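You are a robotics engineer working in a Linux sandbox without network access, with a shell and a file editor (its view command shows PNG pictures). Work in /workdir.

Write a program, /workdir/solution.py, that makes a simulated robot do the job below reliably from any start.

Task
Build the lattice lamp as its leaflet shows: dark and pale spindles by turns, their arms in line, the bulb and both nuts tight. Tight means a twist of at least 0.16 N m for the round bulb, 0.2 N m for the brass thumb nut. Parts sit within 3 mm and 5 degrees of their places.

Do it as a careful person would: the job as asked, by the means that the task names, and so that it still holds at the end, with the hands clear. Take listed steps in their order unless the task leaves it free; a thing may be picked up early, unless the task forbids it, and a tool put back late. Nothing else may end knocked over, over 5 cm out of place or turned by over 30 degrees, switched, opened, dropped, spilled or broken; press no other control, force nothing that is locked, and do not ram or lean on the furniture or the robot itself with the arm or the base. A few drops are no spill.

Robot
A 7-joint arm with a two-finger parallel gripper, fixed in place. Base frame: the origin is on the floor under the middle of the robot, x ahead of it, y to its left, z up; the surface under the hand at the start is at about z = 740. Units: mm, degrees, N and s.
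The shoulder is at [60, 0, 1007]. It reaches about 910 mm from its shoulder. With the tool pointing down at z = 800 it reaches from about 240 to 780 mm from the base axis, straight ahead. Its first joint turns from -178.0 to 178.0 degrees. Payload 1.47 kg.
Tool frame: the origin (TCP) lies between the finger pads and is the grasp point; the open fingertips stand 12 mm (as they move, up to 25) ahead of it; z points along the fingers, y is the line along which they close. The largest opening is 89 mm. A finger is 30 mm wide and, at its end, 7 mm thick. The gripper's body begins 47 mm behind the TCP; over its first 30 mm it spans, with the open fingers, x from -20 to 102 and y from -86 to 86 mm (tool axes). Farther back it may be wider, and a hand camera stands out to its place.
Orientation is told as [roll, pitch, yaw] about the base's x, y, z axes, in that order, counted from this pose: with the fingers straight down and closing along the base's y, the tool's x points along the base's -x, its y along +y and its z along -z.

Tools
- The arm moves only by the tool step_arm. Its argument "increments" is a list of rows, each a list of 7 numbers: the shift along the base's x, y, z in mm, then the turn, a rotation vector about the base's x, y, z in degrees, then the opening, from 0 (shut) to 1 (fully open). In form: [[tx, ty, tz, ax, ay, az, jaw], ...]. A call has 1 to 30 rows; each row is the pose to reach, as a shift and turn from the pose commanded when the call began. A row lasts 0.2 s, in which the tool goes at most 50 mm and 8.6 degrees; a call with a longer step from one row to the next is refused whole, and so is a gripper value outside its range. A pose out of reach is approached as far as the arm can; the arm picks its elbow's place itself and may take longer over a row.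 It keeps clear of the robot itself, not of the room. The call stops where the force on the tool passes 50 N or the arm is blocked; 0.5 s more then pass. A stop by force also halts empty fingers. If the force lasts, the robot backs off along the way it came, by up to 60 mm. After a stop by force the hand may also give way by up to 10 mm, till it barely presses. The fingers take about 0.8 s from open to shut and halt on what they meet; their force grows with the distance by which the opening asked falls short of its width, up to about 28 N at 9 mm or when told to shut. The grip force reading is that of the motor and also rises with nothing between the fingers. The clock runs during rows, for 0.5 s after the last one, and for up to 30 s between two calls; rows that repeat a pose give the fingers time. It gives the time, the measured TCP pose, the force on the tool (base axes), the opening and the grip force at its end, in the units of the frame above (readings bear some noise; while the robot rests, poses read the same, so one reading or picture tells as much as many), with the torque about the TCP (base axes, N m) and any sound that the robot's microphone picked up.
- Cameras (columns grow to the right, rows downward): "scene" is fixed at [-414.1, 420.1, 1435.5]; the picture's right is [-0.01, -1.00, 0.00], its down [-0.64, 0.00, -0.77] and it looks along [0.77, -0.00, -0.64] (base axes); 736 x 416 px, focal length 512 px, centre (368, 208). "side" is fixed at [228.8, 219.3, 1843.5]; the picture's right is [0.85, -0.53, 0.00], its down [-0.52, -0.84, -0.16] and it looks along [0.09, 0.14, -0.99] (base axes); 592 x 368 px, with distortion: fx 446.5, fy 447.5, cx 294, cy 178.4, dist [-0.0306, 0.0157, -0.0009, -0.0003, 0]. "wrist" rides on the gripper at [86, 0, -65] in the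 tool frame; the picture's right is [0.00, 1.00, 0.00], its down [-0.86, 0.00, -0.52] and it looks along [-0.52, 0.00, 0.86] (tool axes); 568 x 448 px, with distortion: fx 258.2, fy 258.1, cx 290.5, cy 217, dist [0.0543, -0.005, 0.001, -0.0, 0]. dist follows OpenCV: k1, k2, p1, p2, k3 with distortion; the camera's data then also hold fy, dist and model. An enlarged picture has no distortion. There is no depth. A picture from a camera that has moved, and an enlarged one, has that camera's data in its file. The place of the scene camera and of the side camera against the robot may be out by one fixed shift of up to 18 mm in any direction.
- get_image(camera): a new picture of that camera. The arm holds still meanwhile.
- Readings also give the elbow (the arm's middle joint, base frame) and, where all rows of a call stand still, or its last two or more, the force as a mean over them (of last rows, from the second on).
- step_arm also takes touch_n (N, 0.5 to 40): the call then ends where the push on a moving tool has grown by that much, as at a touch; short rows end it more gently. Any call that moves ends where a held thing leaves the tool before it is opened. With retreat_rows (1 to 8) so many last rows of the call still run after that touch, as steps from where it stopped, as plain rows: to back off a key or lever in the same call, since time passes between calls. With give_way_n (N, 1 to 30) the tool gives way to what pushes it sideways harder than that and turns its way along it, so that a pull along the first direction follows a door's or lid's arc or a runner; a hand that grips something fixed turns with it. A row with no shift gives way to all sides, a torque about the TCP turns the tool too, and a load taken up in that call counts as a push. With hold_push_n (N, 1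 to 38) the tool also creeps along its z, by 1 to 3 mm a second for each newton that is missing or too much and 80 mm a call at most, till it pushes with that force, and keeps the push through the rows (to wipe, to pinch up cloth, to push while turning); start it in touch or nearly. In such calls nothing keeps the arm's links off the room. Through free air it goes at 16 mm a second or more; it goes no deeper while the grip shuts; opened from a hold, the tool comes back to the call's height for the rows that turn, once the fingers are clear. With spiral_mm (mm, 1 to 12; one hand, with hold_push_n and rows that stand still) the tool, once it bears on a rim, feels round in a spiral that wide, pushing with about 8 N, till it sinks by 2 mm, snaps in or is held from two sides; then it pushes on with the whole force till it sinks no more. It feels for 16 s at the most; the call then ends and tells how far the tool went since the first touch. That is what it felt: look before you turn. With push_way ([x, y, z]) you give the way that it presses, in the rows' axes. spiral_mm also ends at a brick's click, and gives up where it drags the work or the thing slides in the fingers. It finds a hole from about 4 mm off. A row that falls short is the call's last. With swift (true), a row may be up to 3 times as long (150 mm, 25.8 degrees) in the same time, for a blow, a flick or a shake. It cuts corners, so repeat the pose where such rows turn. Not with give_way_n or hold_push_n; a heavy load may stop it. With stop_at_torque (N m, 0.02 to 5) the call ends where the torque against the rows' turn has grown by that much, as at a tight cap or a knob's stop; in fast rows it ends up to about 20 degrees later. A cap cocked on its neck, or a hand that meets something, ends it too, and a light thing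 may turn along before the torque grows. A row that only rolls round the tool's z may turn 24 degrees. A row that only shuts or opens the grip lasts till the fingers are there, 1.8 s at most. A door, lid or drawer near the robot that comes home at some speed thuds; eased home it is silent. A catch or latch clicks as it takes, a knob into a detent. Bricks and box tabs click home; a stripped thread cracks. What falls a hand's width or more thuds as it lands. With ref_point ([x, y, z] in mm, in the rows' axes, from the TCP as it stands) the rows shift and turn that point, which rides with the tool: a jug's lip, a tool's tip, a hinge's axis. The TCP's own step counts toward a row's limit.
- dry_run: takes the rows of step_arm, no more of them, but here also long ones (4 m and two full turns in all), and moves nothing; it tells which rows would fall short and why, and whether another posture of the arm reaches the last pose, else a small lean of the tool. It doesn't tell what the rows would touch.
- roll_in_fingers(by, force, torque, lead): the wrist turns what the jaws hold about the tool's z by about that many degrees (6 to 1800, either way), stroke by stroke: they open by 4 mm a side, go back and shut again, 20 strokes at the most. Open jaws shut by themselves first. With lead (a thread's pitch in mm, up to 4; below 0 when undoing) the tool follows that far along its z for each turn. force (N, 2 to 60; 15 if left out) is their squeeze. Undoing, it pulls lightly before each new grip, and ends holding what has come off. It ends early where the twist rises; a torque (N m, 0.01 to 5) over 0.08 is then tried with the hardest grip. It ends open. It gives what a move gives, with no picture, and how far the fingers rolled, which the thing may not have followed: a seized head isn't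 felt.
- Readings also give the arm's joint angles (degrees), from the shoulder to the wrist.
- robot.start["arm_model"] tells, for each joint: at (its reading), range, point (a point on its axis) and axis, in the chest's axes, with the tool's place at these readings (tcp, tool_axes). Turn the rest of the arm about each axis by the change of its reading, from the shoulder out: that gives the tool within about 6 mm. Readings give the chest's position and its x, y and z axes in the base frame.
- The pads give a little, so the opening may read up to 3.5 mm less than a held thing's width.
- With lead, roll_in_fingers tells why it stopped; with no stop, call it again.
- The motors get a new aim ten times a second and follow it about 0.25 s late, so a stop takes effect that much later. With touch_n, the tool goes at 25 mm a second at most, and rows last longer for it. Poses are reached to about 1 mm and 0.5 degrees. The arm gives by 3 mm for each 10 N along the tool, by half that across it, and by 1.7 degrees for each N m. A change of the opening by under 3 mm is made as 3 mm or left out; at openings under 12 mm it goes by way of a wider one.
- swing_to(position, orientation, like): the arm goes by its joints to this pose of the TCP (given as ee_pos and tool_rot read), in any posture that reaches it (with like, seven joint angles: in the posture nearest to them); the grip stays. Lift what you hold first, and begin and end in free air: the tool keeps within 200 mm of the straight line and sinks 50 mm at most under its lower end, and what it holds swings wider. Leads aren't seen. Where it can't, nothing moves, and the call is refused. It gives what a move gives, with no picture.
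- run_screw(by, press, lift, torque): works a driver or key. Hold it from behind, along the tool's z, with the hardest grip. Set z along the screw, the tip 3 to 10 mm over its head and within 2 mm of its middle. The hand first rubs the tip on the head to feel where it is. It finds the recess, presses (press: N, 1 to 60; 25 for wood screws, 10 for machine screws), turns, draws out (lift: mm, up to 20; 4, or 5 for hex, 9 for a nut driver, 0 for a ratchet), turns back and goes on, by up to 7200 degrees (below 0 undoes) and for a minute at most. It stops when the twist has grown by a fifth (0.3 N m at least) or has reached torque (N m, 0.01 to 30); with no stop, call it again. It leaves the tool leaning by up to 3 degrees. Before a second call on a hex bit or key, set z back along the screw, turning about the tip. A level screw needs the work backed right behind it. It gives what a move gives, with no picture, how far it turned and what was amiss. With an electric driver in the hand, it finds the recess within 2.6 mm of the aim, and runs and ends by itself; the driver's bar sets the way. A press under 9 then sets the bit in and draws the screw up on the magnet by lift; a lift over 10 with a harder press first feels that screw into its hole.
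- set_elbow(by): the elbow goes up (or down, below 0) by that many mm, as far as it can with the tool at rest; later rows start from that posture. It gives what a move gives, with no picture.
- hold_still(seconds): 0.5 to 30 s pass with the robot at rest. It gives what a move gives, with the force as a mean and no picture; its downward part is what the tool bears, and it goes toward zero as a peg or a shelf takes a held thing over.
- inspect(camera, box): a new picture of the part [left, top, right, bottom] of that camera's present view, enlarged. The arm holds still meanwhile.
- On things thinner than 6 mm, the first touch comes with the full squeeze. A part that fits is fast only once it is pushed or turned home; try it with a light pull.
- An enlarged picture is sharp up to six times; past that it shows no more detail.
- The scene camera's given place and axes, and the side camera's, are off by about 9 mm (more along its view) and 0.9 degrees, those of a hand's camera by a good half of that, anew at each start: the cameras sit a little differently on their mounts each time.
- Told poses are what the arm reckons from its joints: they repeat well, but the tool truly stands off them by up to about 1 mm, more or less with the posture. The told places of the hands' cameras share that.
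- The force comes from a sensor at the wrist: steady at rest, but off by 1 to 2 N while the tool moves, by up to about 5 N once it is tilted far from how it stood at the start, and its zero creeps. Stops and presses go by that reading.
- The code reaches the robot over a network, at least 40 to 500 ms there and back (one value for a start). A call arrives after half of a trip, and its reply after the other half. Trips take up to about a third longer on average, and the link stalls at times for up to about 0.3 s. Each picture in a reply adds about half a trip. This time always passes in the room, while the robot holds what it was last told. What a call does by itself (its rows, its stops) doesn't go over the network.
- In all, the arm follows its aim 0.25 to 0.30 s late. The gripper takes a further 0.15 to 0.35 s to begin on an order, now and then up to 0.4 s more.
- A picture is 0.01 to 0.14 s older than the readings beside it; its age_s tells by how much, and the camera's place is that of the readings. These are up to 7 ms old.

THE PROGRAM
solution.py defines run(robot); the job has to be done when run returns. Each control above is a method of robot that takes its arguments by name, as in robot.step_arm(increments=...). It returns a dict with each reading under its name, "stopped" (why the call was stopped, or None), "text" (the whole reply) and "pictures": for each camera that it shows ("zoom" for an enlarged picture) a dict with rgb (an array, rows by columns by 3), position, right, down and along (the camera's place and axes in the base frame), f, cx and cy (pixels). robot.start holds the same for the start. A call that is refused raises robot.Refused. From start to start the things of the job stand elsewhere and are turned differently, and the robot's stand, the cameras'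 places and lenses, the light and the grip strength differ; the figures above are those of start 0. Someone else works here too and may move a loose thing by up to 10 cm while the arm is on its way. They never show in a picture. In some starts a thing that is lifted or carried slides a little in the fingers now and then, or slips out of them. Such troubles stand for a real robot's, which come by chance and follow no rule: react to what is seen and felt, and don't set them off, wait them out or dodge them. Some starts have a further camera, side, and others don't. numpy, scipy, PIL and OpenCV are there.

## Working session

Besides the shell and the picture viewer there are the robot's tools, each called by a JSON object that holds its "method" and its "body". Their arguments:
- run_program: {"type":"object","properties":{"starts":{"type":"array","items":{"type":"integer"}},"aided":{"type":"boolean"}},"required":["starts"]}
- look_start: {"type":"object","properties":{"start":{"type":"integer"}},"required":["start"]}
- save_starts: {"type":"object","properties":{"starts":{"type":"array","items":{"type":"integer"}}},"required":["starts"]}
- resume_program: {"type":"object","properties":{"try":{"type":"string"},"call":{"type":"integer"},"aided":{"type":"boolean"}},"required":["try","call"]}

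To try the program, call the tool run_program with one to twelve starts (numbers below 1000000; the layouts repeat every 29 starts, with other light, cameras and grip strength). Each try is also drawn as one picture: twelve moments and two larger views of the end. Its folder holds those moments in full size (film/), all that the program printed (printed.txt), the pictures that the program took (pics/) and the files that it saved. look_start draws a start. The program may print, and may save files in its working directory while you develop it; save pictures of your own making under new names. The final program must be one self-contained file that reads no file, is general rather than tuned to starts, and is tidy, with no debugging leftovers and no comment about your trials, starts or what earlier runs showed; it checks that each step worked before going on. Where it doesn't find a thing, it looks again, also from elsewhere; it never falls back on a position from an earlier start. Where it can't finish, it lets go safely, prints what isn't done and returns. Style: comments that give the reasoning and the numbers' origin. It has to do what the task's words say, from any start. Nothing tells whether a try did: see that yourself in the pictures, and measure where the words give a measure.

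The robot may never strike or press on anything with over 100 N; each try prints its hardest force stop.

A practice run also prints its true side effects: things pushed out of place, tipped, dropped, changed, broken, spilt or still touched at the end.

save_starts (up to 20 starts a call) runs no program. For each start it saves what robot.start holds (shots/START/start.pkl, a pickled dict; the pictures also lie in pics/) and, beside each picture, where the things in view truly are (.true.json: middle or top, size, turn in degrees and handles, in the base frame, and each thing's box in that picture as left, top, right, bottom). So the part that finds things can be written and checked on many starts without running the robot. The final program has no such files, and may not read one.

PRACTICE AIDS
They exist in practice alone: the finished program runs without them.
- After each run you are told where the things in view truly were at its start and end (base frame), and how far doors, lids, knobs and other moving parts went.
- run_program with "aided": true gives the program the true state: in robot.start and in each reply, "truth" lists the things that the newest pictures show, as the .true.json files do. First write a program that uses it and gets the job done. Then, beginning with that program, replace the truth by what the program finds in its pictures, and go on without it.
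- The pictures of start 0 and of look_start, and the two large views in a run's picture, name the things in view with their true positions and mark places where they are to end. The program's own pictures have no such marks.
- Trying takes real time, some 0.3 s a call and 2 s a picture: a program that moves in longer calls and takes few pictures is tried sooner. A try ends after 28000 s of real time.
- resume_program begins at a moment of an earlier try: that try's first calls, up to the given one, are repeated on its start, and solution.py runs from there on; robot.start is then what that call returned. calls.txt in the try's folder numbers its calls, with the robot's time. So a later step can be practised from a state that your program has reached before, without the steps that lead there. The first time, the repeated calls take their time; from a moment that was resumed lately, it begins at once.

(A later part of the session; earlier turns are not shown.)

```bash
cd /workdir && cat src/10_shapes.py src/20_models.py
```

```text
import collections
import contextlib
import functools
import itertools

import numpy as np
import cv2
from scipy import ndimage
from scipy.spatial import ConvexHull
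from scipy.spatial.transform import Rotation

# ---------------------------------------------------------------------------
# Geometry.  Lengths are mm, angles degrees, forces N.  A pose is a 4x4 matrix.
# ---------------------------------------------------------------------------
UP = np.array([0., 0., 1.])


def unit(v):
    v = np.asarray(v, float)
    return v / np.maximum(np.linalg.norm(v, axis=-1, keepdims=True), 1e-9)


def wrap(angle):
    return (angle + 180.) % 360. - 180.


def bearing(v):
    return np.degrees(np.arctan2(v[1], v[0]))


def angle_between(a, b):
    return np.degrees(np.arccos(np.clip(np.dot(unit(a), unit(b)), -1., 1.)))


def shift(x=0., y=0., z=0.):
    T = np.eye(4)
    T[:3, 3] = x, y, z
    return T


def turn(axis, angle):
    """Pose turned about the 'x', 'y' or 'z' axis."""
    i, j = {'x': (1, 2), 'y': (2, 0), 'z': (0, 1)}[axis]
    T = np.eye(4)
    T[i, i] = T[j, j] = np.cos(np.radians(angle))
    T[j, i] = np.sin(np.radians(angle))
    T[i, j] = -T[j, i]
    return T


def twist(v):
    """Pose from a shift and a rotation vector in radians."""
    T = shift(*v[:3])
    T[:3, :3] = cv2.Rodrigues(np.array(v[3:], float))[0]
    return T


def untwist(T):
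    return np.r_[T[:3, 3], Rotation.from_matrix(T[:3, :3]).as_rotvec()]


def inverse(T):
    out = np.eye(4)
    out[:3, :3] = T[:3, :3].T
    out[:3, 3] = -T[:3, :3].T @ T[:3, 3]
    return out


def apply(T, points):
    return np.asarray(points, float) @ T[:3, :3].T + T[:3, 3]


def spaced(lo, hi, step):
    """Middles of equal pieces of lo..hi, none longer than step."""
    n = max(1, int(np.ceil((hi - lo) / step)))
    return lo + (np.arange(n) + .5) * (hi - lo) / n


def circle(radius, z, step):
    a = spaced(0., 2 * np.pi, min(step / radius, .6))
    c, s = np.cos(a), np.sin(a)
    return np.c_[radius * c, radius * s, np.full_like(a, z)], np.c_[-s, c, 0 * a]


def thinned(P, step):
    """One of the points from each cube of this size."""
    return P[np.unique(np.round(P / step), axis=0, return_index=True)[1]]


class Box:
    """A block; the spans are given in the frame 'at'."""

    def __init__(self, x, y, z, at=np.eye(4), colour=None):
        spans = np.array([x, y, z], float)
        self.half = (spans[:, 1] - spans[:, 0]) / 2
        self.at = at @ shift(*spans.mean(axis=1))
        self.colour = colour

    def distance(self, P):
        q = np.abs(P) - self.half
        return np.linalg.norm(np.maximum(q, 0.), axis=-1) + np.minimum(q.max(axis=-1), 0.)

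    def edges(self, eye, step):
        """Points and directions of the edges that border a face turned to the eye."""
        points, ways = [np.zeros((0, 3))], [np.zeros((0, 3))]
        for k in range(3):
            i, j = (k + 1) % 3, (k + 2) % 3
            along = spaced(-self.half[k], self.half[k], step)
            for si, sj in ((1, 1), (1, -1), (-1, 1), (-1, -1)):
                if si * eye[i] > self.half[i] or sj * eye[j] > self.half[j]:
                    P = np.zeros((len(along), 3))
                    P[:, k], P[:, i], P[:, j] = along, si * self.half[i], sj * self.half[j]
                    points.append(P)
                    ways.append(np.tile(np.eye(3)[k], (len(P), 1)))
        return np.vstack(points), np.vstack(ways)

    def skin(self, step):
        ticks = [np.linspace(-h, h, int(np.ceil(2 * h / step)) + 1) for h in self.half]
        P = np.stack(np.meshgrid(*ticks), -1).reshape(-1, 3)
        return P[self.distance(P) > -1e-6]


class Lathe:
    """A turned shape about z; the profile lists (radius, z) with z rising."""

    def __init__(self, profile, at=np.eye(4), colour=None):
        r, z = np.array(profile, float).T
        middle = (z[0] + z[-1]) / 2
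        self.r, self.z = np.r_[0., r, 0.], np.r_[z[0], z, z[-1]] - middle
        self.half = np.array([r.max(), r.max(), self.z[-1]])
        self.at = at @ shift(z=middle)
        self.colour = colour
        self.normal = unit(np.c_[np.diff(self.z), -np.diff(self.r)])

    def distance(self, P):
        radial = np.hypot(P[..., 0], P[..., 1]) - np.interp(P[..., 2], self.z[1:-1], self.r[1:-1])
        return np.maximum(radial, np.abs(P[..., 2]) - self.half[2])

    def edges(self, eye, step):
        """Creases, and the outline where the surface turns away from the eye."""
        points, ways = [np.zeros((0, 3))], [np.zeros((0, 3))]
        for i in range(1, len(self.r) - 1):
            P, way = circle(self.r[i], self.z[i], step)
            outward = (P[:, :2] * (eye[:2] - P[:, :2])).sum(axis=1) / self.r[i]
            before, after = (n[0] * outward + n[1] * (eye[2] - self.z[i]) > 0 for n in self.normal[i - 1:i + 1])
            crease = self.normal[i - 1] @ self.normal[i] < .75      # bends by over 41 degrees
            keep = (before | after) if crease else (before != after)
            points.append(P[keep])
            ways.append(way[keep])
            nr, nz = self.normal[i]
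            cos = (self.r[i] + nz / max(nr, 1e-6) * (self.z[i] - eye[2])) / max(np.hypot(*eye[:2]), 1e-6)
            if nr > 1e-6 and abs(cos) < 1:
                for a in np.arctan2(eye[1], eye[0]) + np.arccos(cos) * np.array([1, -1]):
                    A, B = (np.array([self.r[k] * np.cos(a), self.r[k] * np.sin(a), self.z[k]]) for k in (i, i + 1))
                    part = spaced(0., 1., step / np.linalg.norm(B - A))
                    points.append(A + part[:, None] * (B - A))
                    ways.append(np.tile(unit(B - A), (len(part), 1)))
        return np.vstack(points), np.vstack(ways)

    def skin(self, step):
        rings = []
        for i in range(len(self.r) - 1):
            length = np.hypot(self.r[i + 1] - self.r[i], self.z[i + 1] - self.z[i])
            for t in np.linspace(0, 1, int(np.ceil(length / step)) + 1)[1:]:
                radius = max(.1, self.r[i] + t * (self.r[i + 1] - self.r[i]))
                rings.append(circle(radius, self.z[i] + t * (self.z[i + 1] - self.z[i]), step)[0])
        return np.vstack(rings)


class Rim:
    """The mouth of a hole that opens toward z: an edge to see, no solid."""

    def __init__(self, radius, at):
        self.radius, self.at = radius, at

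    def edges(self, eye, step):
        P, way = circle(self.radius, 0., step / 2)
        return (P, way) if eye[2] > .2 * np.linalg.norm(eye) else (P[:0], way[:0])


class Lines:
    """Straight edges that are always in sight, each given by its two ends."""

    def __init__(self, ends):
        self.ends = np.array(ends, float)
        self.centre, self.radius = self.ends.mean(axis=(0, 1)), 50.

    def edges(self, eye, step):
        parts = [spaced(0., 1., step / np.linalg.norm(b - a))[:, None] for a, b in self.ends]
        return (np.vstack([a + t * (b - a) for (a, b), t in zip(self.ends, parts)]),
                np.vstack([0 * t + unit(b - a) for (a, b), t in zip(self.ends, parts)]))


class Shape:
    """Solids and rims in one frame."""

    def __init__(self, *pieces):
        self.pieces = pieces
        self.solids = [p for p in pieces if not isinstance(p, Rim)]
        self.skin = np.vstack([apply(s.at, s.skin(5.)) for s in self.solids])
        self.centre = (self.skin.min(axis=0) + self.skin.max(axis=0)) / 2
        self.radius = np.linalg.norm(self.skin - self.centre, axis=1).max()

    def distance(self, P):
        return np.min([s.distance(apply(inverse(s.at), P)) for s in self.solids], axis=0)

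    def hides(self, eye, P):
        """Which of the points are hidden from the eye, both given in the shape's frame."""
        hidden = np.zeros(len(P), bool)
        for solid in self.solids:
            back = inverse(solid.at)
            start = apply(back, P)
            ray = unit(apply(back, eye) - start)
            ray[np.abs(ray) < 1e-9] = 1e-9
            ends = np.stack([(-solid.half - start) / ray, (solid.half - start) / ray])
            near = np.maximum(ends.min(axis=0).max(axis=1), 0.)
            far = np.minimum(ends.max(axis=0).min(axis=1), np.linalg.norm(eye - P, axis=1))
            hit = np.flatnonzero(~hidden & (far > near + .3))
            if len(hit):
                t = near[hit, None] + (far - near)[hit, None] * spaced(0., 1., 1 / 3 if isinstance(solid, Box) else 1 / 24)
                depth = solid.distance(start[hit, None] + t[..., None] * ray[hit, None])
                hidden[hit] = depth.min(axis=1) < -.25
        return hidden

    def edges(self, eye, step):
        found = [(p.at, p.edges(apply(inverse(p.at), eye), step)) for p in self.pieces]
        P = np.vstack([apply(at, e[0]) for at, e in found])
        way = np.vstack([e[1] @ at[:3, :3].T for at, e in found])
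        seen = ~self.hides(eye, P)
        return P[seen], way[seen]


# ---------------------------------------------------------------------------
# The kit and the hand, as measured in enlarged pictures.  A thing's origin is the middle of
# its foot, with z up as it stands and x along its length.
# ---------------------------------------------------------------------------
TABLE = 740.
ROW, PITCH, ROD_X, ROD_TOP = -42.5, 36., 103., 210.     # the lattice, in the plinth's frame
BAR_TOP, POST_LENGTH, TENON = 42., 62., 9.
SLOT_Y, SLOT_FLOOR, SLOT_TOP, STAND_FLOOR = -14.5, 24., 40.6, 12.
SOCKET_Y, SOCKET_TOP, HOLDER_FLOOR = 40., 72.5, 5.
RACK_HOLES, PEGS = (-96, -48, 0, 48, 96), (-87, -29, 29, 87)


def mirrored(half, middle):
    return [(r, middle - z) for r, z in half[::-1]] + [(r, middle + z) for r, z in half]


def block(length, width, low, high, colour, x=0., y=0.):
    return Box((x - length / 2, x + length / 2), (y - width / 2, y + width / 2), (low, high), colour=colour)


def spindle(colour):
    half = [(6.65, 7.6), (4.8, 11.2), (7.6, 16.35), (8.1, 19.25), (6.25, 22.6), (4.1, 26.3), (8.4, 27.8), (8.4, 31),
            (4.95, 31), (4.95, 38.2), (3.75, 40)]
    arm = [(3.75, 8.75), (3.3, 11.1), (4.9, 13.7), (4.9, 15), (2.9, 17.4)]
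    return Shape(Lathe(mirrored(half, 40), colour=colour), block(17.5, 17.5, 32.4, 47.6, colour),
                 *[Lathe(arm, shift(z=40) @ turn('y', side), colour) for side in (90, -90)])


def rail(height, *more):
    return Shape(block(240, 28, 0, height, 'dark'), *[Rim(5.4, shift(x, 0, height)) for x in (ROD_X, -ROD_X)], *more)


SHAPES = {
    'plinth': Shape(
        block(269, 144.4, 0, 22, 'dark'), block(240, 28, 22, BAR_TOP, 'dark', y=ROW),
        *[block(196.4, 3.7, 22, SLOT_TOP, 'dark', y=SLOT_Y + side) for side in (5.1, -5.1)],
        *[Rim(5.5, shift(k * PITCH, ROW, BAR_TOP)) for k in range(-2, 3)],
        *[Lathe([(3.8, BAR_TOP), (3.8, ROD_TOP - 2), (2.7, ROD_TOP)], shift(x, ROW), 'brass') for x in (ROD_X, -ROD_X)],
        Lathe([(19.9, 22), (19.9, 24), (12.9, 30), (12.9, SOCKET_TOP)], shift(0, SOCKET_Y), 'brass'),
        Rim(8.6, shift(0, SOCKET_Y, SOCKET_TOP))),
    'dark spindle': spindle('dark'),
    'pale spindle': spindle('pale'),
    'post': Shape(
        Lathe(mirrored([(11.95, 1), (11.25, 3.1), (9.5, 5.05), (10.55, 8.5), (11.6, 13), (10.3, 17.45), (9, 20.95),
                        (11.9, 24), (11.9, 31)], 31), colour='dark'),
        Rim(5.5, shift(z=62)), Rim(5.5, turn('x', 180))),
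    'nut': Shape(Lathe([(11.6, 0), (13, 1.5), (13, 13.6), (3, 24.7)], colour='brass')),
    'middle rail': rail(20, *[Rim(6, shift(k * PITCH, 0, 20)) for k in range(-2, 3)]),
    'top rail': rail(16, *[block(length, 10.3, low, high, 'pale', x=24 * k) for k in range(-2, 3)
                           for length, low, high in ((22, 16, 22.6), (14, 22.6, 29), (5, 29, 35))]),
    'bulb': Shape(Lathe([(4.9, 0), (6.9, 2.5), (7, 15.5), (12, 30), (18, 40)]
                        + [(22.4 * np.cos(a), 55.6 + 22.4 * np.sin(a)) for a in np.radians([-25, -8, 8, 25, 45, 65, 80])],
                        colour='white')),
    'panel': Shape(block(179.6, 3, 0, 149.5, 'amber')),
    'stand': Shape(block(200, 60, 0, STAND_FLOOR, 'beech'), *[block(200, 7, STAND_FLOOR, 34, 'beech', y=y) for y in (7, -7)]),
    'holder': Shape(block(70, 60, 0, 21, 'beech'), Rim(7.4, shift(z=21))),
    'rack': Shape(block(250, 60, 0, 20, 'beech'), *[Rim(5.5, shift(x, 0, 20)) for x in RACK_HOLES]),
    'pegs': Shape(block(230, 59, 0, 12, 'beech'), *[Lathe([(3, 12), (3, 30)], shift(x), 'beech') for x in PEGS]),
    'leaflet': Shape(Box((-210, 210), (0, 3), (0, 297), turn('x', -28), 'white')),
}
PARTS = {'top rail': 1, 'middle rail': 1, 'panel': 1, 'bulb': 1, 'nut': 2, 'post': 4, 'dark spindle': 5, 'pale spindle': 5}
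KIT = {'leaflet': 1, 'rack': 2, 'pegs': 1, 'holder': 1, **PARTS}


def fingertip(opening):
    """How far the tips stand ahead of the TCP: they swing on 55 mm links."""
    return np.sqrt(55. ** 2 - (opening / 2 - 9.) ** 2) - 30.


def finger_boxes(opening, grown=0.):
    """Blade, its backing, its hinge and the slanting outer link of both fingers."""
    face, tip = opening / 2, fingertip(opening)
    sizes = [(16, 0, 7, 0, 41), (9, 7, 14, 9, 41), (15, 4, 19, 39, 72), (9, 19, 28, 46, 75),
             (9, 28, 39, 53, 85), (9, 39, 44, 57 + opening / 9, 90), (9, 44, 56 - opening / 8, 58 + opening / 4, 90)]
    return [Box((-x - grown, x + grown), sorted((side * (face + inner - grown / 2), side * (face + outer + grown))),
                (tip - back - grown, tip - front + grown))
            for x, inner, outer, front, back in sizes for side in (1, -1)]


def finger_outline(opening):
    """The straight stretches of the fingers' outline, as (x, out from the pad, back from the tip)."""
    ends = [((17.15, 6.65, 3), (17.15, 6.65, 11)), ((15.3, 2.5, .85), (15.3, 6.5, .85)),
            ((-13.95, 0, 5), (-13.95, 0, 35)), ((-11, 0, 1), (11, 0, 1)), ((7.5, 10.5, 10.35), (7.5, 13, 10.35))]
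    return Lines([[(x, side * (opening / 2 + y), fingertip(opening) - z) for x, y, z in pair]
                  for pair in ends for side in (1, -1)])


HAND_BODY = [
    Box((-25, 31), (-52, 52), (-84, -47)), Box((-32, 35), (-51, 51), (-120, -84)),
    Box((-38, 38), (-54, 50), (-185, -120)), Box((-58, -30), (-18, 18), (-121, -81)),
    Box((-14, 14), (-15, 15), (-33, -5), shift(86, 0, -65) @ turn('y', -31)),       # the camera
    Box((-75, -10), (-7, 7), (-30, -14), shift(86, 0, -65) @ turn('y', -31)),       # its stalk
]


@functools.lru_cache(None)
def finger_screen(opening):
    """What of the hand may hide things from its camera."""
    return Shape(*finger_boxes(opening, 1.2), HAND_BODY[0])
```

```bash
cd /workdir && cat src/30_vision.py
```

```text
# ---------------------------------------------------------------------------
# Seeing: shapes are fitted to the edges in the hand camera's pictures.
# ---------------------------------------------------------------------------
# Mean and spread of each material's log brightness, red over green and green over blue,
# counted from those of the table top.
TONES = {'table': ((-.1, 0, 0), (.35, .022, .028)), 'floor': ((-.3, .08, -.04), (.15, .025, .025)),
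         'dark': ((-1., .12, -.05), (.5, .05, .055)), 'beech': ((-.35, .065, .065), (.35, .022, .028)),
         'pale': ((-.3, .145, .18), (.35, .03, .05)), 'amber': ((-.55, .22, .3), (.22, .045, .15)),
         'brass': ((-.7, .25, .82), (.55, .12, .2)), 'white': ((.1, -.045, -.115), (.35, .03, .035))}


class Thing:
    """A thing on the table or in the hand."""

    def __init__(self, kind, pose, shape=None):
        self.kind, self.pose, self.shape = kind, pose, shape or SHAPES[kind]
        self.place = None       # its place on the lamp, once it sits there

    @property
    def centre(self):
        return apply(self.pose, self.shape.centre)

    @property
    def lean(self):
        return angle_between(self.pose[:3, 2], UP)


def sample(image, uv):
    """The image's values at pixel places of any array shape."""
    flat = np.clip(uv.reshape(-1, 2), -9, 9999).astype(np.float32)
    count = len(flat)
    flat = np.pad(flat, ((0, 1024 - count % 1024), (0, 0))).reshape(-1, 1024, 2)
    values = cv2.remap(image, flat, None, cv2.INTER_LINEAR)
    return values.reshape(-1, image.shape[2])[:count].reshape(uv.shape[:-1] + image.shape[2:])


class View:
    """A picture without distortion, its edges, and where the camera and the tool were."""

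    def __init__(self, picture, tool, opening, camera):
        self.tool, self.opening, self.camera = tool, opening, camera
        self.f = picture['f']
        self.middle = np.array([picture['cx'], picture['cy']]) - .5     # told from the pixel's corner
        rgb = np.ascontiguousarray(picture['rgb'][..., :3])
        self.size = np.array(rgb.shape[1::-1])
        self.low, self.high = np.zeros(2), self.size - 1.       # corners of the part that holds picture
        if picture.get('dist') is not None:
            lens, ideal = (np.array([[self.f, 0, self.middle[0]], [0, fy, self.middle[1]], [0, 0, 1]])
                           for fy in (picture.get('fy', self.f), self.f))
            maps = cv2.initUndistortRectifyMap(lens, np.array(picture['dist'], float), None, ideal,
                                               rgb.shape[1::-1], cv2.CV_32FC1)
            rgb = cv2.remap(rgb, *maps, cv2.INTER_CUBIC, borderMode=cv2.BORDER_REPLICATE)
            for k in (0, 1):
                filled = np.flatnonzero(((maps[k] >= 0) & (maps[k] <= self.high[k])).all(axis=k))
                self.low[k], self.high[k] = filled[0], filled[-1]
        self.rgb = rgb
        # Logarithms make steps in brightness and hue independent of the light.
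        log = np.log(rgb.astype(np.float32) + 12.)
        r, g, b = log.transpose(2, 0, 1)
        self.tone = cv2.GaussianBlur(np.dstack([(r + g + b) / 3, r - g, g - b]), (0, 0), .8)
        gx, gy = (cv2.Sobel(self.tone, cv2.CV_32F, *d) / 8 for d in ((1, 0), (0, 1)))
        # Squaring the gradient as a complex number keeps its line but not its sign.
        self.field = np.dstack([(gx * gx - gy * gy).sum(axis=2), (2 * gx * gy).sum(axis=2)])
        self.grain = max(.004, 2.2 * np.sqrt(np.median(np.linalg.norm(self.field, axis=2))))
        self._soft, self._colours = {}, None

    @property
    def pose(self):
        return self.tool @ self.camera.mount @ self.camera.error

    def project(self, X):
        """Pixels and depths of points."""
        local = apply(inverse(self.pose), X)
        depth = np.maximum(local[..., 2], 1.)
        return self.middle + self.f * local[..., :2] / depth[..., None], depth

    def ray(self, uv):
        return np.concatenate([(uv - self.middle) / self.f, np.ones(uv.shape[:-1] + (1,))], -1) @ self.pose[:3, :3].T

    def within(self, uv, margin=2):
        return ((uv >= self.low + margin) & (uv <= self.high - margin)).all(axis=-1)

    def clear(self, X, others):
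        """Which points lie in the picture with neither the hand nor another thing before them."""
        eye = self.pose[:3, 3]
        seen = self.within(self.project(X)[0])
        if not seen.any():
            return seen
        middle = X[seen].mean(axis=0)
        spread = np.linalg.norm(X[seen] - middle, axis=1).max()
        for shape, pose in [(finger_screen(round(self.opening)), self.tool)] + [(t.shape, t.pose) for t in others]:
            offset = apply(pose, shape.centre) - eye
            nearest = np.clip(offset @ unit(middle - eye), 0., np.linalg.norm(middle - eye)) * unit(middle - eye)
            if np.linalg.norm(offset - nearest) < shape.radius + spread and seen.any():
                back = inverse(pose)
                seen[seen] = ~shape.hides(apply(back, eye), apply(back, X[seen]))
        return seen

    def outline(self, shape, pose, others=(), gap=4.):
        """The shape's visible edge points, some pixels apart, and the edges' normals in the picture."""
        uv, depth = self.project(apply(pose, shape.centre))
        if depth < 20 or not self.within(uv, -1.2 * shape.radius * self.f / depth):
            return np.zeros((0, 3)), np.zeros((0, 2))
        P, way = shape.edges(apply(inverse(pose), self.pose[:3, 3]), max(gap * depth / self.f, shape.radius / 45))
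        X, way = apply(pose, P), way @ pose[:3, :3].T
        seen = self.within(self.project(X)[0]) if isinstance(shape, Lines) else self.clear(X, others)
        along = unit(self.project(X[seen] + .2 * way[seen])[0] - self.project(X[seen])[0])
        return X[seen], np.c_[-along[:, 1], along[:, 0]]

    def nearest_edges(self, X, normal, slack):
        """For each point: how far along its normal the likeliest edge lies (px), and its strength (0..1)."""
        uv, depth = self.project(X)
        sigma = np.clip(slack * self.f / depth, 1., 14.)
        reach = int(2.5 * sigma.max()) + 1
        steps = np.arange(-reach, reach + 1.)
        field = sample(self.field, uv[:, None] + steps[:, None] * normal[:, None])
        response = np.sqrt(np.maximum((field * doubled(normal)[:, None]).sum(axis=2), 0.))
        left, mid, right = response[:, :-2], response[:, 1:-1], response[:, 2:]
        offset = steps[1:-1] + .5 * (left - right) / np.minimum(left + right - 2 * mid, -1e-9)
        strength = mid ** 2 / (mid ** 2 + self.grain ** 2) * ((mid >= left) & (mid > right))
        liking = strength * mid ** .5 * np.exp(-.5 * (steps[1:-1] / sigma[:, None]) ** 2)
        best = np.arange(len(X)), liking.argmax(axis=1)
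        return np.clip(offset[best], -reach, reach), strength[best], sigma

    def soft(self, blur):
        """The edge field, evened out in strength and spread by so many pixels."""
        blur = max(.5, round(2 * blur) / 2)
        if blur not in self._soft:
            level = np.linalg.norm(self.field, axis=2, keepdims=True) + (1.5 * self.grain) ** 2
            self._soft[blur] = cv2.GaussianBlur(self.field / level, (0, 0), blur) * np.sqrt(1 + blur * blur / 1.5)
        return self._soft[blur]

    def colour(self, name):
        """For each pixel the chance that it shows this material."""
        if self._colours is None:
            tone = self.tone - self.camera.table_tone
            odds = {key: np.exp(-.5 * (((tone - np.float32(mean)) / np.float32(spread)) ** 2).sum(axis=2))
                    for key, (mean, spread) in TONES.items()}
            total = sum(odds.values()) + .005
            self._colours = {key: (value / total)[..., None] for key, value in odds.items()}
        return self._colours[name]

    def unhidden(self):
        """1 for the pixels that show the room, 0 for the fingers and the empty border."""
        mask = np.zeros(self.rgb.shape[:2], np.float32)
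        mask[int(self.low[1]):int(self.high[1]), int(self.low[0]):int(self.high[0])] = 1
        for box in finger_boxes(self.opening, 3.):
            corners = self.project(apply(self.tool @ box.at, box.skin(999.)))[0]
            cv2.fillConvexPoly(mask, cv2.convexHull(corners.astype(np.int32)), 0)
        return mask


def doubled(normal):
    return np.c_[normal[:, 0] ** 2 - normal[:, 1] ** 2, 2 * normal[:, 0] * normal[:, 1]]


def equations(view, thing, others, slack):
    """Linear equations that tie the thing's and the camera's small motions to the edges seen."""
    X, normal = view.outline(thing.shape, thing.pose, others)
    if len(X) < 6:
        return None
    offset, strength, sigma = view.nearest_edges(X, normal, slack)
    local = apply(inverse(view.pose), X)
    gain = view.f / local[:, 2:] * np.c_[normal, -(normal * local[:, :2]).sum(axis=1) / local[:, 2]]
    world = gain @ view.pose[:3, :3].T
    of_thing = np.c_[world, np.cross(X - thing.centre, world)]
    of_camera = -np.c_[gain, np.cross(local, gain)]
    # Neighbouring points share their errors, so a point counts as 2 px of noise.
    weight = strength / (1 + (offset / sigma) ** 2) ** 2 / np.maximum(sigma, 2.) ** 2
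    return of_thing, of_camera, offset, weight


def moved(thing, step):
    """The thing's pose after a shift and a turn about its centre, in base axes."""
    return shift(*thing.centre) @ twist(step) @ shift(*-thing.centre) @ thing.pose


def doubt(spreads, frame=np.eye(4)):
    """Inverse covariance from three spreads in mm and three in degrees along a frame's axes."""
    axes = np.kron(np.eye(2), frame[:3, :3])
    return axes @ np.diag(1 / np.r_[spreads[:3], np.radians(spreads[3:])] ** 2) @ axes.T


def fit(thing, views, others, stiffness, slacks=(3., 2., 1.2, .7, .4, .3)):
    """Move the thing onto its edges; stiffness tells how firmly it is held to where it was."""
    total = np.zeros(6)
    for slack in slacks:
        H, g = stiffness.copy(), -stiffness @ total
        for view in views:
            rows = equations(view, thing, others, slack)
            if rows:
                J, _, offset, weight = rows
                H += (J.T * weight) @ J
                g += (J.T * weight) @ offset
        step = np.linalg.solve(H, g)
        thing.pose = moved(thing, step)
        total += step


def match(thing, views, others):
    """The share of the thing's visible edges that the pictures bear out, and their number."""
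    hits = count = 0
    for view in views:
        X, normal = view.outline(thing.shape, thing.pose, others)
        if len(X) >= 6:
            offset, strength, sigma = view.nearest_edges(X, normal, .5)
            hits += (strength * np.exp(-.5 * (offset / sigma) ** 2)).sum()
            count += len(X)
    return hits / max(count, 1), count


def best_of(thing, poses, shifts, views, others, blur):
    """Give the thing that one of the poses, with one of the shifts, which lies best on the edges."""
    scores = np.zeros((len(poses), len(shifts)))
    for k, pose in enumerate(poses):
        count = 0
        for view in views:
            X, normal = view.outline(thing.shape, pose, others, gap=5.)
            if len(X) >= 6:
                uv, depth = view.project(X + shifts[:, None])
                field = sample(view.soft(min(blur * view.f / depth.mean(), 8.)), uv)
                scores[k] += (field * doubled(normal)).sum(axis=(1, 2))
                count += len(X)
        scores[k] /= count + 20
    k, j = np.unravel_index(scores.argmax(), scores.shape)
    thing.pose = shift(*shifts[j]) @ poses[k]


def grid(reach, step):
    """Level shifts within a square."""
    ticks = np.arange(-round(reach / step), round(reach / step) + 1) * step
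    return np.array([[x, y, 0.] for x in ticks for y in ticks])


def finger_sightings(views):
    return [(Thing('fingers', view.tool, finger_outline(view.opening)), [view], (), doubt([.01] * 6)) for view in views]


class Camera:
    """Where the hand camera is told to sit on the tool, and how it truly sits against that."""

    def __init__(self, picture, tool):
        told = shift(*picture['position'])
        told[:3, :3] = Rotation.from_matrix(np.array([picture['right'], picture['down'], picture['along']]).T).as_matrix()
        self.mount = inverse(tool) @ told
        self.f, self.middle = picture['f'], np.array([picture['cx'], picture['cy']])
        self.size = np.array(picture['rgb'].shape[1::-1])
        self.error = np.eye(4)
        self.table_tone = np.array([5.05, .03, .12], np.float32)    # the beige top in average light

    def balance(self, views):
        """Take the table's tone in this light: the commonest one near the usual."""
        tones = np.vstack([view.tone[::6, ::6].reshape(-1, 3) for view in views])
        for width in (1.6, 1.3, 1., .8, .7, .7):
            near = (np.abs(tones - self.table_tone) < width * np.array([.3, .04, .05])).all(axis=1)
            if near.any():
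                self.table_tone = np.median(tones[near], axis=0)

    def calibrate(self, sightings, slacks):
        """Fit the error together with things' poses; a sighting is (thing, views, others, stiffness)."""
        size = 6 + 6 * len(sightings)
        prior = np.zeros((size, size))
        prior[:6, :6] = doubt([5, 5, 5, .6, .6, .6])      # the mount's stated scatter
        for k, sighting in enumerate(sightings, 1):
            prior[6 * k:6 * k + 6, 6 * k:6 * k + 6] = sighting[3]
        total = np.r_[untwist(self.error), np.zeros(size - 6)]
        for slack in slacks:
            H, g = prior.copy(), -prior @ total
            for k, (thing, views, others, _) in enumerate(sightings, 1):
                index = np.r_[0:6, 6 * k:6 * k + 6]
                for view in views:
                    rows = equations(view, thing, others, slack)
                    if rows:
                        J, weight = np.c_[rows[1], rows[0]], rows[3]
                        H[np.ix_(index, index)] += (J.T * weight) @ J
                        g[index] += (J.T * weight) @ rows[2]
            step = np.linalg.solve(H, g)
            total += step
            self.error = self.error @ twist(step[:6])
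            for k, sighting in enumerate(sightings, 1):
                sighting[0].pose = moved(sighting[0], step[6 * k:6 * k + 6])
```

```bash
cd /workdir && cat src/40_search.py
```

```text
# ---------------------------------------------------------------------------
# Finding things: colours that agree across many pictures give guesses, edges decide.
# ---------------------------------------------------------------------------
class Mosaic:
    """The pictures' colours, projected onto level planes and averaged."""
    CELL = 3.

    def __init__(self, views, middle, reach):
        self.views = [(view, view.unhidden()) for view in views]
        self.corner = np.asarray(middle[:2]) - reach
        self.count = int(2 * reach / self.CELL)
        self.layers = {}

    def places(self, rows, columns):
        return self.corner + self.CELL * np.stack([columns, rows], -1)

    def cells_in(self, corners):
        cells = ((np.asarray(corners)[:, :2] - self.corner) / self.CELL).astype(np.int32)
        return cv2.fillConvexPoly(np.zeros((self.count,) * 2, np.uint8), cv2.convexHull(cells), 1) > 0

    def layer(self, colour, height):
        """The chance of the colour in each cell at this height over the table."""
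        height = 6 * round(height / 6)
        if (colour, height) not in self.layers:
            total = np.zeros((self.count, self.count, 2), np.float32)
            for view, mask in self.views:
                back = inverse(view.pose)
                plane = np.c_[self.CELL * back[:3, :2], apply(back, [*self.corner, TABLE + height])]
                lens = np.array([[view.f, 0, view.middle[0]], [0, view.f, view.middle[1]], [0, 0, 1]])
                # Slanting rays count less, and those near the horizon not at all.
                ys, xs = np.ogrid[:mask.shape[0], :mask.shape[1]]
                x, y = np.float32((xs - view.middle[0]) / view.f), np.float32((ys - view.middle[1]) / view.f)
                down = -view.pose[2, :3].astype(np.float32)
                weight = mask * np.maximum((down[0] * x + down[1] * y + down[2]) / np.sqrt(1 + x * x + y * y) - .35, 0)
                total += cv2.warpPerspective(np.dstack([view.colour(colour)[..., 0] * weight, weight]), lens @ plane,
                                             total.shape[:2], flags=cv2.INTER_LINEAR | cv2.WARP_INVERSE_MAP)
            self.layers[colour, height] = np.pad(total[..., 0] / (total[..., 1] + .05), 90)
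        return self.layers[colour, height]

    def mean(self, colour, P):
        """For each cell, the colour's mean over points given from that cell of the table."""
        total = np.zeros((self.count, self.count), np.float32)
        for x, y, z in P:
            row, column = 90 + round(y / self.CELL), 90 + round(x / self.CELL)
            total += self.layer(colour, z)[row:row + self.count, column:column + self.count]
        return total / len(P)

    def guesses(self, kind, attitudes, allowed):
        """The likeliest poses: the thing's colours are there, and its main colour is not beside it."""
        main = SHAPES[kind].solids[0].colour
        best, which = np.zeros(allowed.shape, np.float32), np.zeros(allowed.shape, int)
        for k, attitude in enumerate(attitudes):
            inside, beside = probes(SHAPES[kind], attitude)
            score = sum((1. if colour == main else .4) * self.mean(colour, P) for colour, P in inside.items())
            score -= .8 * self.mean(main, beside)
            which[score > best] = k
            best = np.maximum(best, score)
        best *= allowed
        apart = 2 * int(SHAPES[kind].radius / 12) + 5
        peaks = np.argwhere((best == ndimage.maximum_filter(best, apart)) & (best > min(.3, .6 * best.max())))
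        peaks = sorted(map(tuple, peaks), key=lambda cell: -best[cell])
        return [(shift(*self.places(*cell), TABLE) @ attitudes[which[cell]], best[cell]) for cell in peaks]


def probes(shape, pose):
    """Points well inside each material of a shape, and points level with the main one's beside it."""
    step = np.clip(shape.radius / 6, 6., 30.)
    inside = {}
    for solid in shape.solids:
        core = np.maximum(solid.half - 3., 0.) * ([0, 0, 1] if isinstance(solid, Lathe) else 1)
        P = np.stack(np.meshgrid(*[spaced(-h, h, step) for h in core]), -1).reshape(-1, 3)
        if isinstance(solid, Box) and solid.half[2] < 12:
            P[:, 2] = solid.half[2]
        inside.setdefault(solid.colour, []).append(apply(pose @ solid.at, P))
    main = shape.solids[0]
    start, ways = inside[main.colour][0], circle(1., 0., 1.)[0]
    walk = start[:, None, None] + ways[:, None] * np.arange(4., 36., 3.)[:, None]
    sides = ConvexHull(apply(pose @ main.at, main.skin(step))[:, :2]).equations
    out = (walk[..., :2] @ sides[:, :2].T + sides[:, 2]).max(axis=-1) > 4.5
    beside = np.take_along_axis(walk, out.argmax(axis=2)[..., None, None], 2)[out.any(axis=2)][:, 0]
    return {colour: thinned(np.vstack(P), step) for colour, P in inside.items()}, thinned(beside, 1.5 * step)


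def resting(kind):
    """Ways in which a thing may rest; each is a list of poses about its centre's place on the table."""
    def lying(lean, height, turns=360):
        return [shift(z=height) @ turn('z', yaw) @ turn('y', lean) @ shift(*-SHAPES[kind].centre) @ roll
                for yaw in range(0, turns, 15)]

    roll = turn('z', 90) if 'spindle' in kind else np.eye(4)        # a lying spindle has its arms level
    if 'spindle' in kind:
        return [[shift(z=5)], lying(90, 9, 180) + lying(72, 20) + lying(90, 29, 180)]
    if kind == 'post':
        return [[shift(z=5)], lying(90, 12, 180) + lying(74, 20) + lying(60, 26) + lying(90, 31, 180)]
    if kind == 'bulb':
        return [[shift(z=HOLDER_FLOOR)], lying(72, 18)]
    if kind == 'nut':
        return [[np.eye(4)]]
    return [[turn('z', yaw) @ shift(*-SHAPES[kind].centre[:2])
             for yaw in range(0, 360 if kind in ('plinth', 'leaflet') else 180, 4)]]


def nearest_views(views, thing, count=7):
    """The pictures that show most of the thing, and from nearest."""
    marks = apply(thing.pose, thing.shape.skin[::max(1, len(thing.shape.skin) // 20)])
    worth = [view.clear(marks, ()).mean() * view.f / np.linalg.norm(view.pose[:3, 3] - thing.centre) for view in views]
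    return [views[k] for k in np.argsort(worth)[::-1][:count] if worth[k] > 0]


def overlap(a, b):
    """Whether two things reach into each other, further than a tenon into its hole."""
    if np.linalg.norm(a.centre - b.centre) > a.shape.radius + b.shape.radius:
        return False
    return any((q.shape.distance(apply(inverse(q.pose) @ p.pose, p.shape.skin)) < 0).mean() > .2
               for p, q in ((a, b), (b, a)))


LEVEL = doubt([8, 8, .3, .1, .1, 6])        # for a thing that rests on something level
FREE = doubt([6, 6, 4, 12, 12, 12])


class Table:
    """What is known of the things on the table."""

    def __init__(self, camera):
        self.camera = camera
        self.things = []
        self.plinth = None
        self.outline = None
        self.rejected = []      # what the last search took for a missing thing, but could not bear out
        self.refuted = []       # what a close look showed not to be there

    def all(self, kind):
        return [thing for thing in self.things if thing.kind == kind]

    def loose(self, kind):
        return [thing for thing in self.all(kind) if not thing.place]

    def missing(self, kind):
        return KIT[kind] - len(self.all(kind))

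    def others(self, *these):
        return [thing for thing in self.things if thing not in these]

    def over_plinth(self, point, margin=0.):
        return (np.abs(apply(inverse(self.plinth.pose), point)[:2]) < self.plinth.shape.solids[0].half[:2] + margin).all()

    def hints(self, kinds):
        """A few spots, well apart, where a missing thing of these kinds may be."""
        spots = []
        for thing in self.rejected:
            if thing.kind in kinds and self.missing(thing.kind) and not any(overlap(thing, other) for other in self.things):
                spots += [thing.centre] * all(np.linalg.norm(thing.centre - spot) > 80. for spot in spots)
        return spots[:3]

    def find_plinth(self, views, middle):
        """The plinth is the largest dark thing; seen from several sides it also shows how the camera sits."""
        self.camera.balance(views)
        mosaic = Mosaic(views, middle, 700.)
        tried = []
        for pose, _ in mosaic.guesses('plinth', resting('plinth')[0], np.ones((mosaic.count,) * 2))[:3]:
            for flip in (0, 180):
                self.camera.error, plinth = np.eye(4), Thing('plinth', pose @ turn('z', flip))
                near = nearest_views(views, plinth, 14)
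                self.camera.calibrate([(plinth, near, (), doubt([20, 20, .5, .05, .05, 6]))],
                                      np.repeat([14, 10, 7, 5, 3, 2, 1], 3))
                tried.append((match(plinth, near, ())[0], self.camera.error, plinth))
            if max(trial[0] for trial in tried) > .6:
                break
        score, self.camera.error, plinth = max(tried, key=lambda trial: trial[0], default=(0, np.eye(4), None))
        self.plinth = plinth if score > .45 else None
        return score

    def calibrate(self, views, finger_views):
        """The fingers fix where the camera sits, things far apart on the table fix where it points."""
        sightings = [(thing, nearest_views(views, thing, 14), self.others(thing), doubt([20, 20, .5, .05, .05, 6]))
                     for thing in self.things if thing.kind in ('plinth', 'middle rail', 'top rail', 'rack')]
        self.camera.calibrate(sightings + finger_sightings(finger_views), (2, 2, 1.5, 1.5, 1, 1, .7, .5, .4, .3))

    def on_top(self, points):
        """How far inside the table's edge the points are."""
        return np.array([cv2.pointPolygonTest(self.outline, (float(x), float(y)), True) for x, y in points[:, :2]])

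    def seat(self, thing):
        """Put an upright thing down on what is under it, or into the hole there."""
        height = 0.
        for base in self.things:
            x, y, _ = apply(inverse(base.pose), thing.pose[:3, 3])
            half = base.shape.solids[0].half
            if base.kind in ('rack', 'pegs', 'holder', 'plinth') and abs(x) < half[0] and abs(y) < half[1]:
                height = 2 * half[2]
                if base.kind == 'rack' and 'spindle' in thing.kind:
                    height -= TENON
        height = {'panel': STAND_FLOOR, 'bulb': HOLDER_FLOOR}.get(thing.kind, height)      # these stand in a groove or hole only
        thing.pose = shift(*thing.pose[:2, 3], TABLE + height) @ turn('z', bearing(thing.pose[:3, 0]))

    def settle(self, thing, views, reach, leans=()):
        """Fit a thing whose place is known to within the reach; tells how well its edges then agree."""
        others, views = self.others(thing), nearest_views(views, thing)
        upright = thing.lean < 20
        turns = (0,) if upright else (-10, 0, 10)
        if upright and 'spindle' in thing.kind:
            turns = range(0, 180, 15)
        elif thing.shape.radius > 100 and reach > 10:
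            turns = range(-12, 13, 3)
        if upright:
            self.seat(thing)
        poses = [moved(thing, np.radians([0, 0, 0, 0, 0, yaw])) for yaw in turns]
        poses += [shift(*thing.centre[:2], TABLE) @ pose for pose in leans
                  if abs(unit(pose[:2, 2]) @ unit(thing.pose[:2, 2])) > .95]
        best_of(thing, poses, grid(reach, max(1.5, reach / 7)), views, others, max(1.2, reach / 7))
        if upright:
            self.seat(thing)
        slacks = (6, 4) * (reach > 10) + (3, 2, 1.5, 1, .7, .5)
        fit(thing, views, others, LEVEL if upright and thing.kind != 'panel' else FREE, slacks)
        height = TABLE + thing.shape.solids[0].half[0] - thing.centre[2]
        if abs(thing.lean - 90) < 6 and abs(height) < 4:        # what lies about flat on the table lies quite flat
            axis = thing.pose[:3, 2]
            thing.pose = moved(thing, np.r_[0, 0, height, np.cross(axis, unit(axis * [1, 1, 0]))])
            fit(thing, views, others, LEVEL, (1., .7, .5))
        return match(thing, views, others)[0]

    def find_arms(self, spindle, views):
        """Turn a standing spindle so that most of its edges are borne out: its arms then add to them."""
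        others, start = self.others(spindle), spindle.pose
        evidence = []
        for yaw in range(0, 180, 10):
            spindle.pose = start @ turn('z', yaw)
            share, count = match(spindle, views, others)
            evidence.append((share - .25) * count)
        spindle.pose = start @ turn('z', 10 * np.argmax(evidence))
        fit(spindle, views, others, LEVEL, (1., .7, .5, .4, .3))

    def find_lean(self, panel, views):
        """A groove lets the panel lean by 3.5 degrees either way, and a fit may take one face's edges for the other's."""
        others, foot = self.others(panel), shift(*panel.pose[:3, 3]) @ turn('z', bearing(panel.pose[:3, 0]))
        trials = [Thing('panel', foot @ turn('x', lean)) for lean in (-3.5, -1.7, 0., 1.7, 3.5)]
        for trial in trials:
            fit(trial, views, others, FREE, (2., 1.5, 1., .7, .4, .3))
        panel.pose = max(trials, key=lambda trial: match(trial, views, others)[0]).pose

    def find_edge(self, mosaic):
        """The table is the rectangle round the larger patches of its colour."""
        top = ndimage.binary_opening(mosaic.layer('table', 0)[90:-90, 90:-90] > .7, iterations=4)
        labels = ndimage.label(top)[0]
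        areas = np.bincount(labels[top])
        cells = np.argwhere(np.isin(labels, np.flatnonzero(areas > .1 * areas.max())))
        self.outline = cv2.boxPoints(cv2.minAreaRect(mosaic.places(*cells.T).astype(np.float32)))

    def credible(self, thing, edges, score, close):
        """Real things score over 0.05 from afar and show half of their edges from close by."""
        if not self.missing(thing.kind) or any(overlap(thing, other) for other in self.things):
            return False
        doubted = any(other.kind == thing.kind and overlap(thing, other) for other in self.refuted)
        return score > .05 and (edges > .5 if close else not doubted)

    def recognise(self, views, middle, reach):
        """Look within the reach of a point for whatever of the kit is not known."""
        mosaic = Mosaic(views, middle, reach)
        if self.outline is None:
            self.find_edge(mosaic)
        self.rejected = []
        for kinds in (('leaflet', 'top rail', 'middle rail', 'rack', 'pegs'), ('panel', 'holder'),
                      ('bulb', 'nut', 'post', 'dark spindle', 'pale spindle')):
            trials = [trial for kind in kinds if self.missing(kind) for trial in self.trials(kind, mosaic, views)]
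            for score, edges, thing in sorted(trials, key=lambda trial: -trial[0]):
                if self.credible(thing, edges, score, reach < 300.):
                    if 'spindle' in thing.kind and thing.lean < 20:
                        self.find_arms(thing, nearest_views(views, thing))
                    self.things.append(thing)
                else:
                    self.rejected.append(thing)
        # What the panel and the bulb stand in is largely hidden by them.
        for kind, base, turns in (('panel', 'stand', [0]), ('bulb', 'holder', range(0, 180, 6))):
            for thing in self.all(kind):
                known = [other for other in self.all(base) if np.linalg.norm((other.pose - thing.pose)[:2, 3]) < 15.]
                if thing.lean < 20 and not known and not self.over_plinth(thing.centre):
                    under = Thing(base, shift(*thing.pose[:2, 3], TABLE) @ turn('z', bearing(thing.pose[:3, 0])))
                    best_of(under, [under.pose @ turn('z', yaw) for yaw in turns], np.zeros((1, 3)),
                            nearest_views(views, under), self.things, 2.)
                    self.things = self.others(*self.all(base)) + [under]

    def trials(self, kind, mosaic, views):
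        """Things of this kind where its colours are, each with a score from its colours and edges."""
        allowed = ndimage.binary_dilation(mosaic.cells_in(self.outline), iterations=3)
        allowed &= np.linalg.norm(mosaic.places(*np.indices(allowed.shape)), axis=-1) < 1020.      # the arm's reach
        for leaflet in self.all('leaflet'):     # its drawings would pass for parts, its corners for the bulb
            rim = 35 * (kind == 'bulb')
            allowed &= ~mosaic.cells_in(apply(leaflet.pose, [[x, y, 0] for x in (-210 - rim, 210 + rim) for y in (-rim, 400)]))
        for attitudes in resting(kind):
            guesses = ((Thing(kind, pose), colour) for pose, colour in mosaic.guesses(kind, attitudes, allowed))
            free = (guess for guess in guesses if not any(overlap(guess[0], other) for other in self.things))
            for thing, colour in itertools.islice(free, 2 * KIT[kind] + 2):
                reach = {'leaflet': 36., 'panel': 28.}.get(kind, 6.)
                edges = self.settle(thing, views, reach, attitudes if thing.lean > 20 else ())
                yield edges * edges * colour, edges, thing

    def review(self, views, middle, reach):
        """Forget the loose things that are gone from their places, and look for all that is missing."""
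        gone = []
        for thing in self.others(self.plinth):
            if not thing.place and thing.kind in KIT and np.linalg.norm((thing.centre - middle)[:2]) < reach:
                share, count = match(thing, nearest_views(views, thing), self.others(thing))
                gone += [thing] * bool(count > 60 and share < (.55 if reach < 300. else .4))
        self.things = self.others(*gone)
        self.recognise(views, middle, reach + 100.)
        for thing in gone:      # what is only in the way is safer kept than forgotten
            self.things += [thing] * (thing.kind not in PARTS and self.missing(thing.kind) > 0)

    def follow_plinth(self, views):
        """Fit the plinth anew, and look for it in its surroundings if it has been moved."""
        plinth, near = self.plinth, nearest_views(views, self.plinth, 10)
        if self.refit(plinth, near, LEVEL, (4, 3, 2, 1, .7, .5))[0] > .45:
            return
        mosaic = Mosaic(views, plinth.centre, 300.)
        for pose, _ in mosaic.guesses('plinth', resting('plinth')[0], np.ones((mosaic.count,) * 2))[:2]:
            found = Thing('plinth', pose @ turn('z', 180. * (pose[:3, 0] @ plinth.pose[:3, 0] < 0)))
            fit(found, near, (), doubt([20, 20, .3, .1, .1, 6]), np.repeat([14, 10, 7, 5, 3, 2, 1], 2))
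            if match(found, near, ())[0] > match(plinth, near, ())[0] + .1:
                self.move(plinth, found.pose)

    def move(self, base, pose):
        """What is built on the plinth goes with it."""
        change = pose @ inverse(base.pose)
        for thing in self.things:
            if thing is base or base is self.plinth and thing.place:
                thing.pose = change @ thing.pose

    def refit(self, base, views, stiffness, slacks=(2., 1.2, .7, .4, .3)):
        """Fit the plinth or a thing that carries others; tells how well its edges then agree."""
        seen, others = Thing(base.kind, base.pose), self.others(base)
        fit(seen, views, others, stiffness, slacks)
        self.move(base, seen.pose)
        return match(base, views, others)
```

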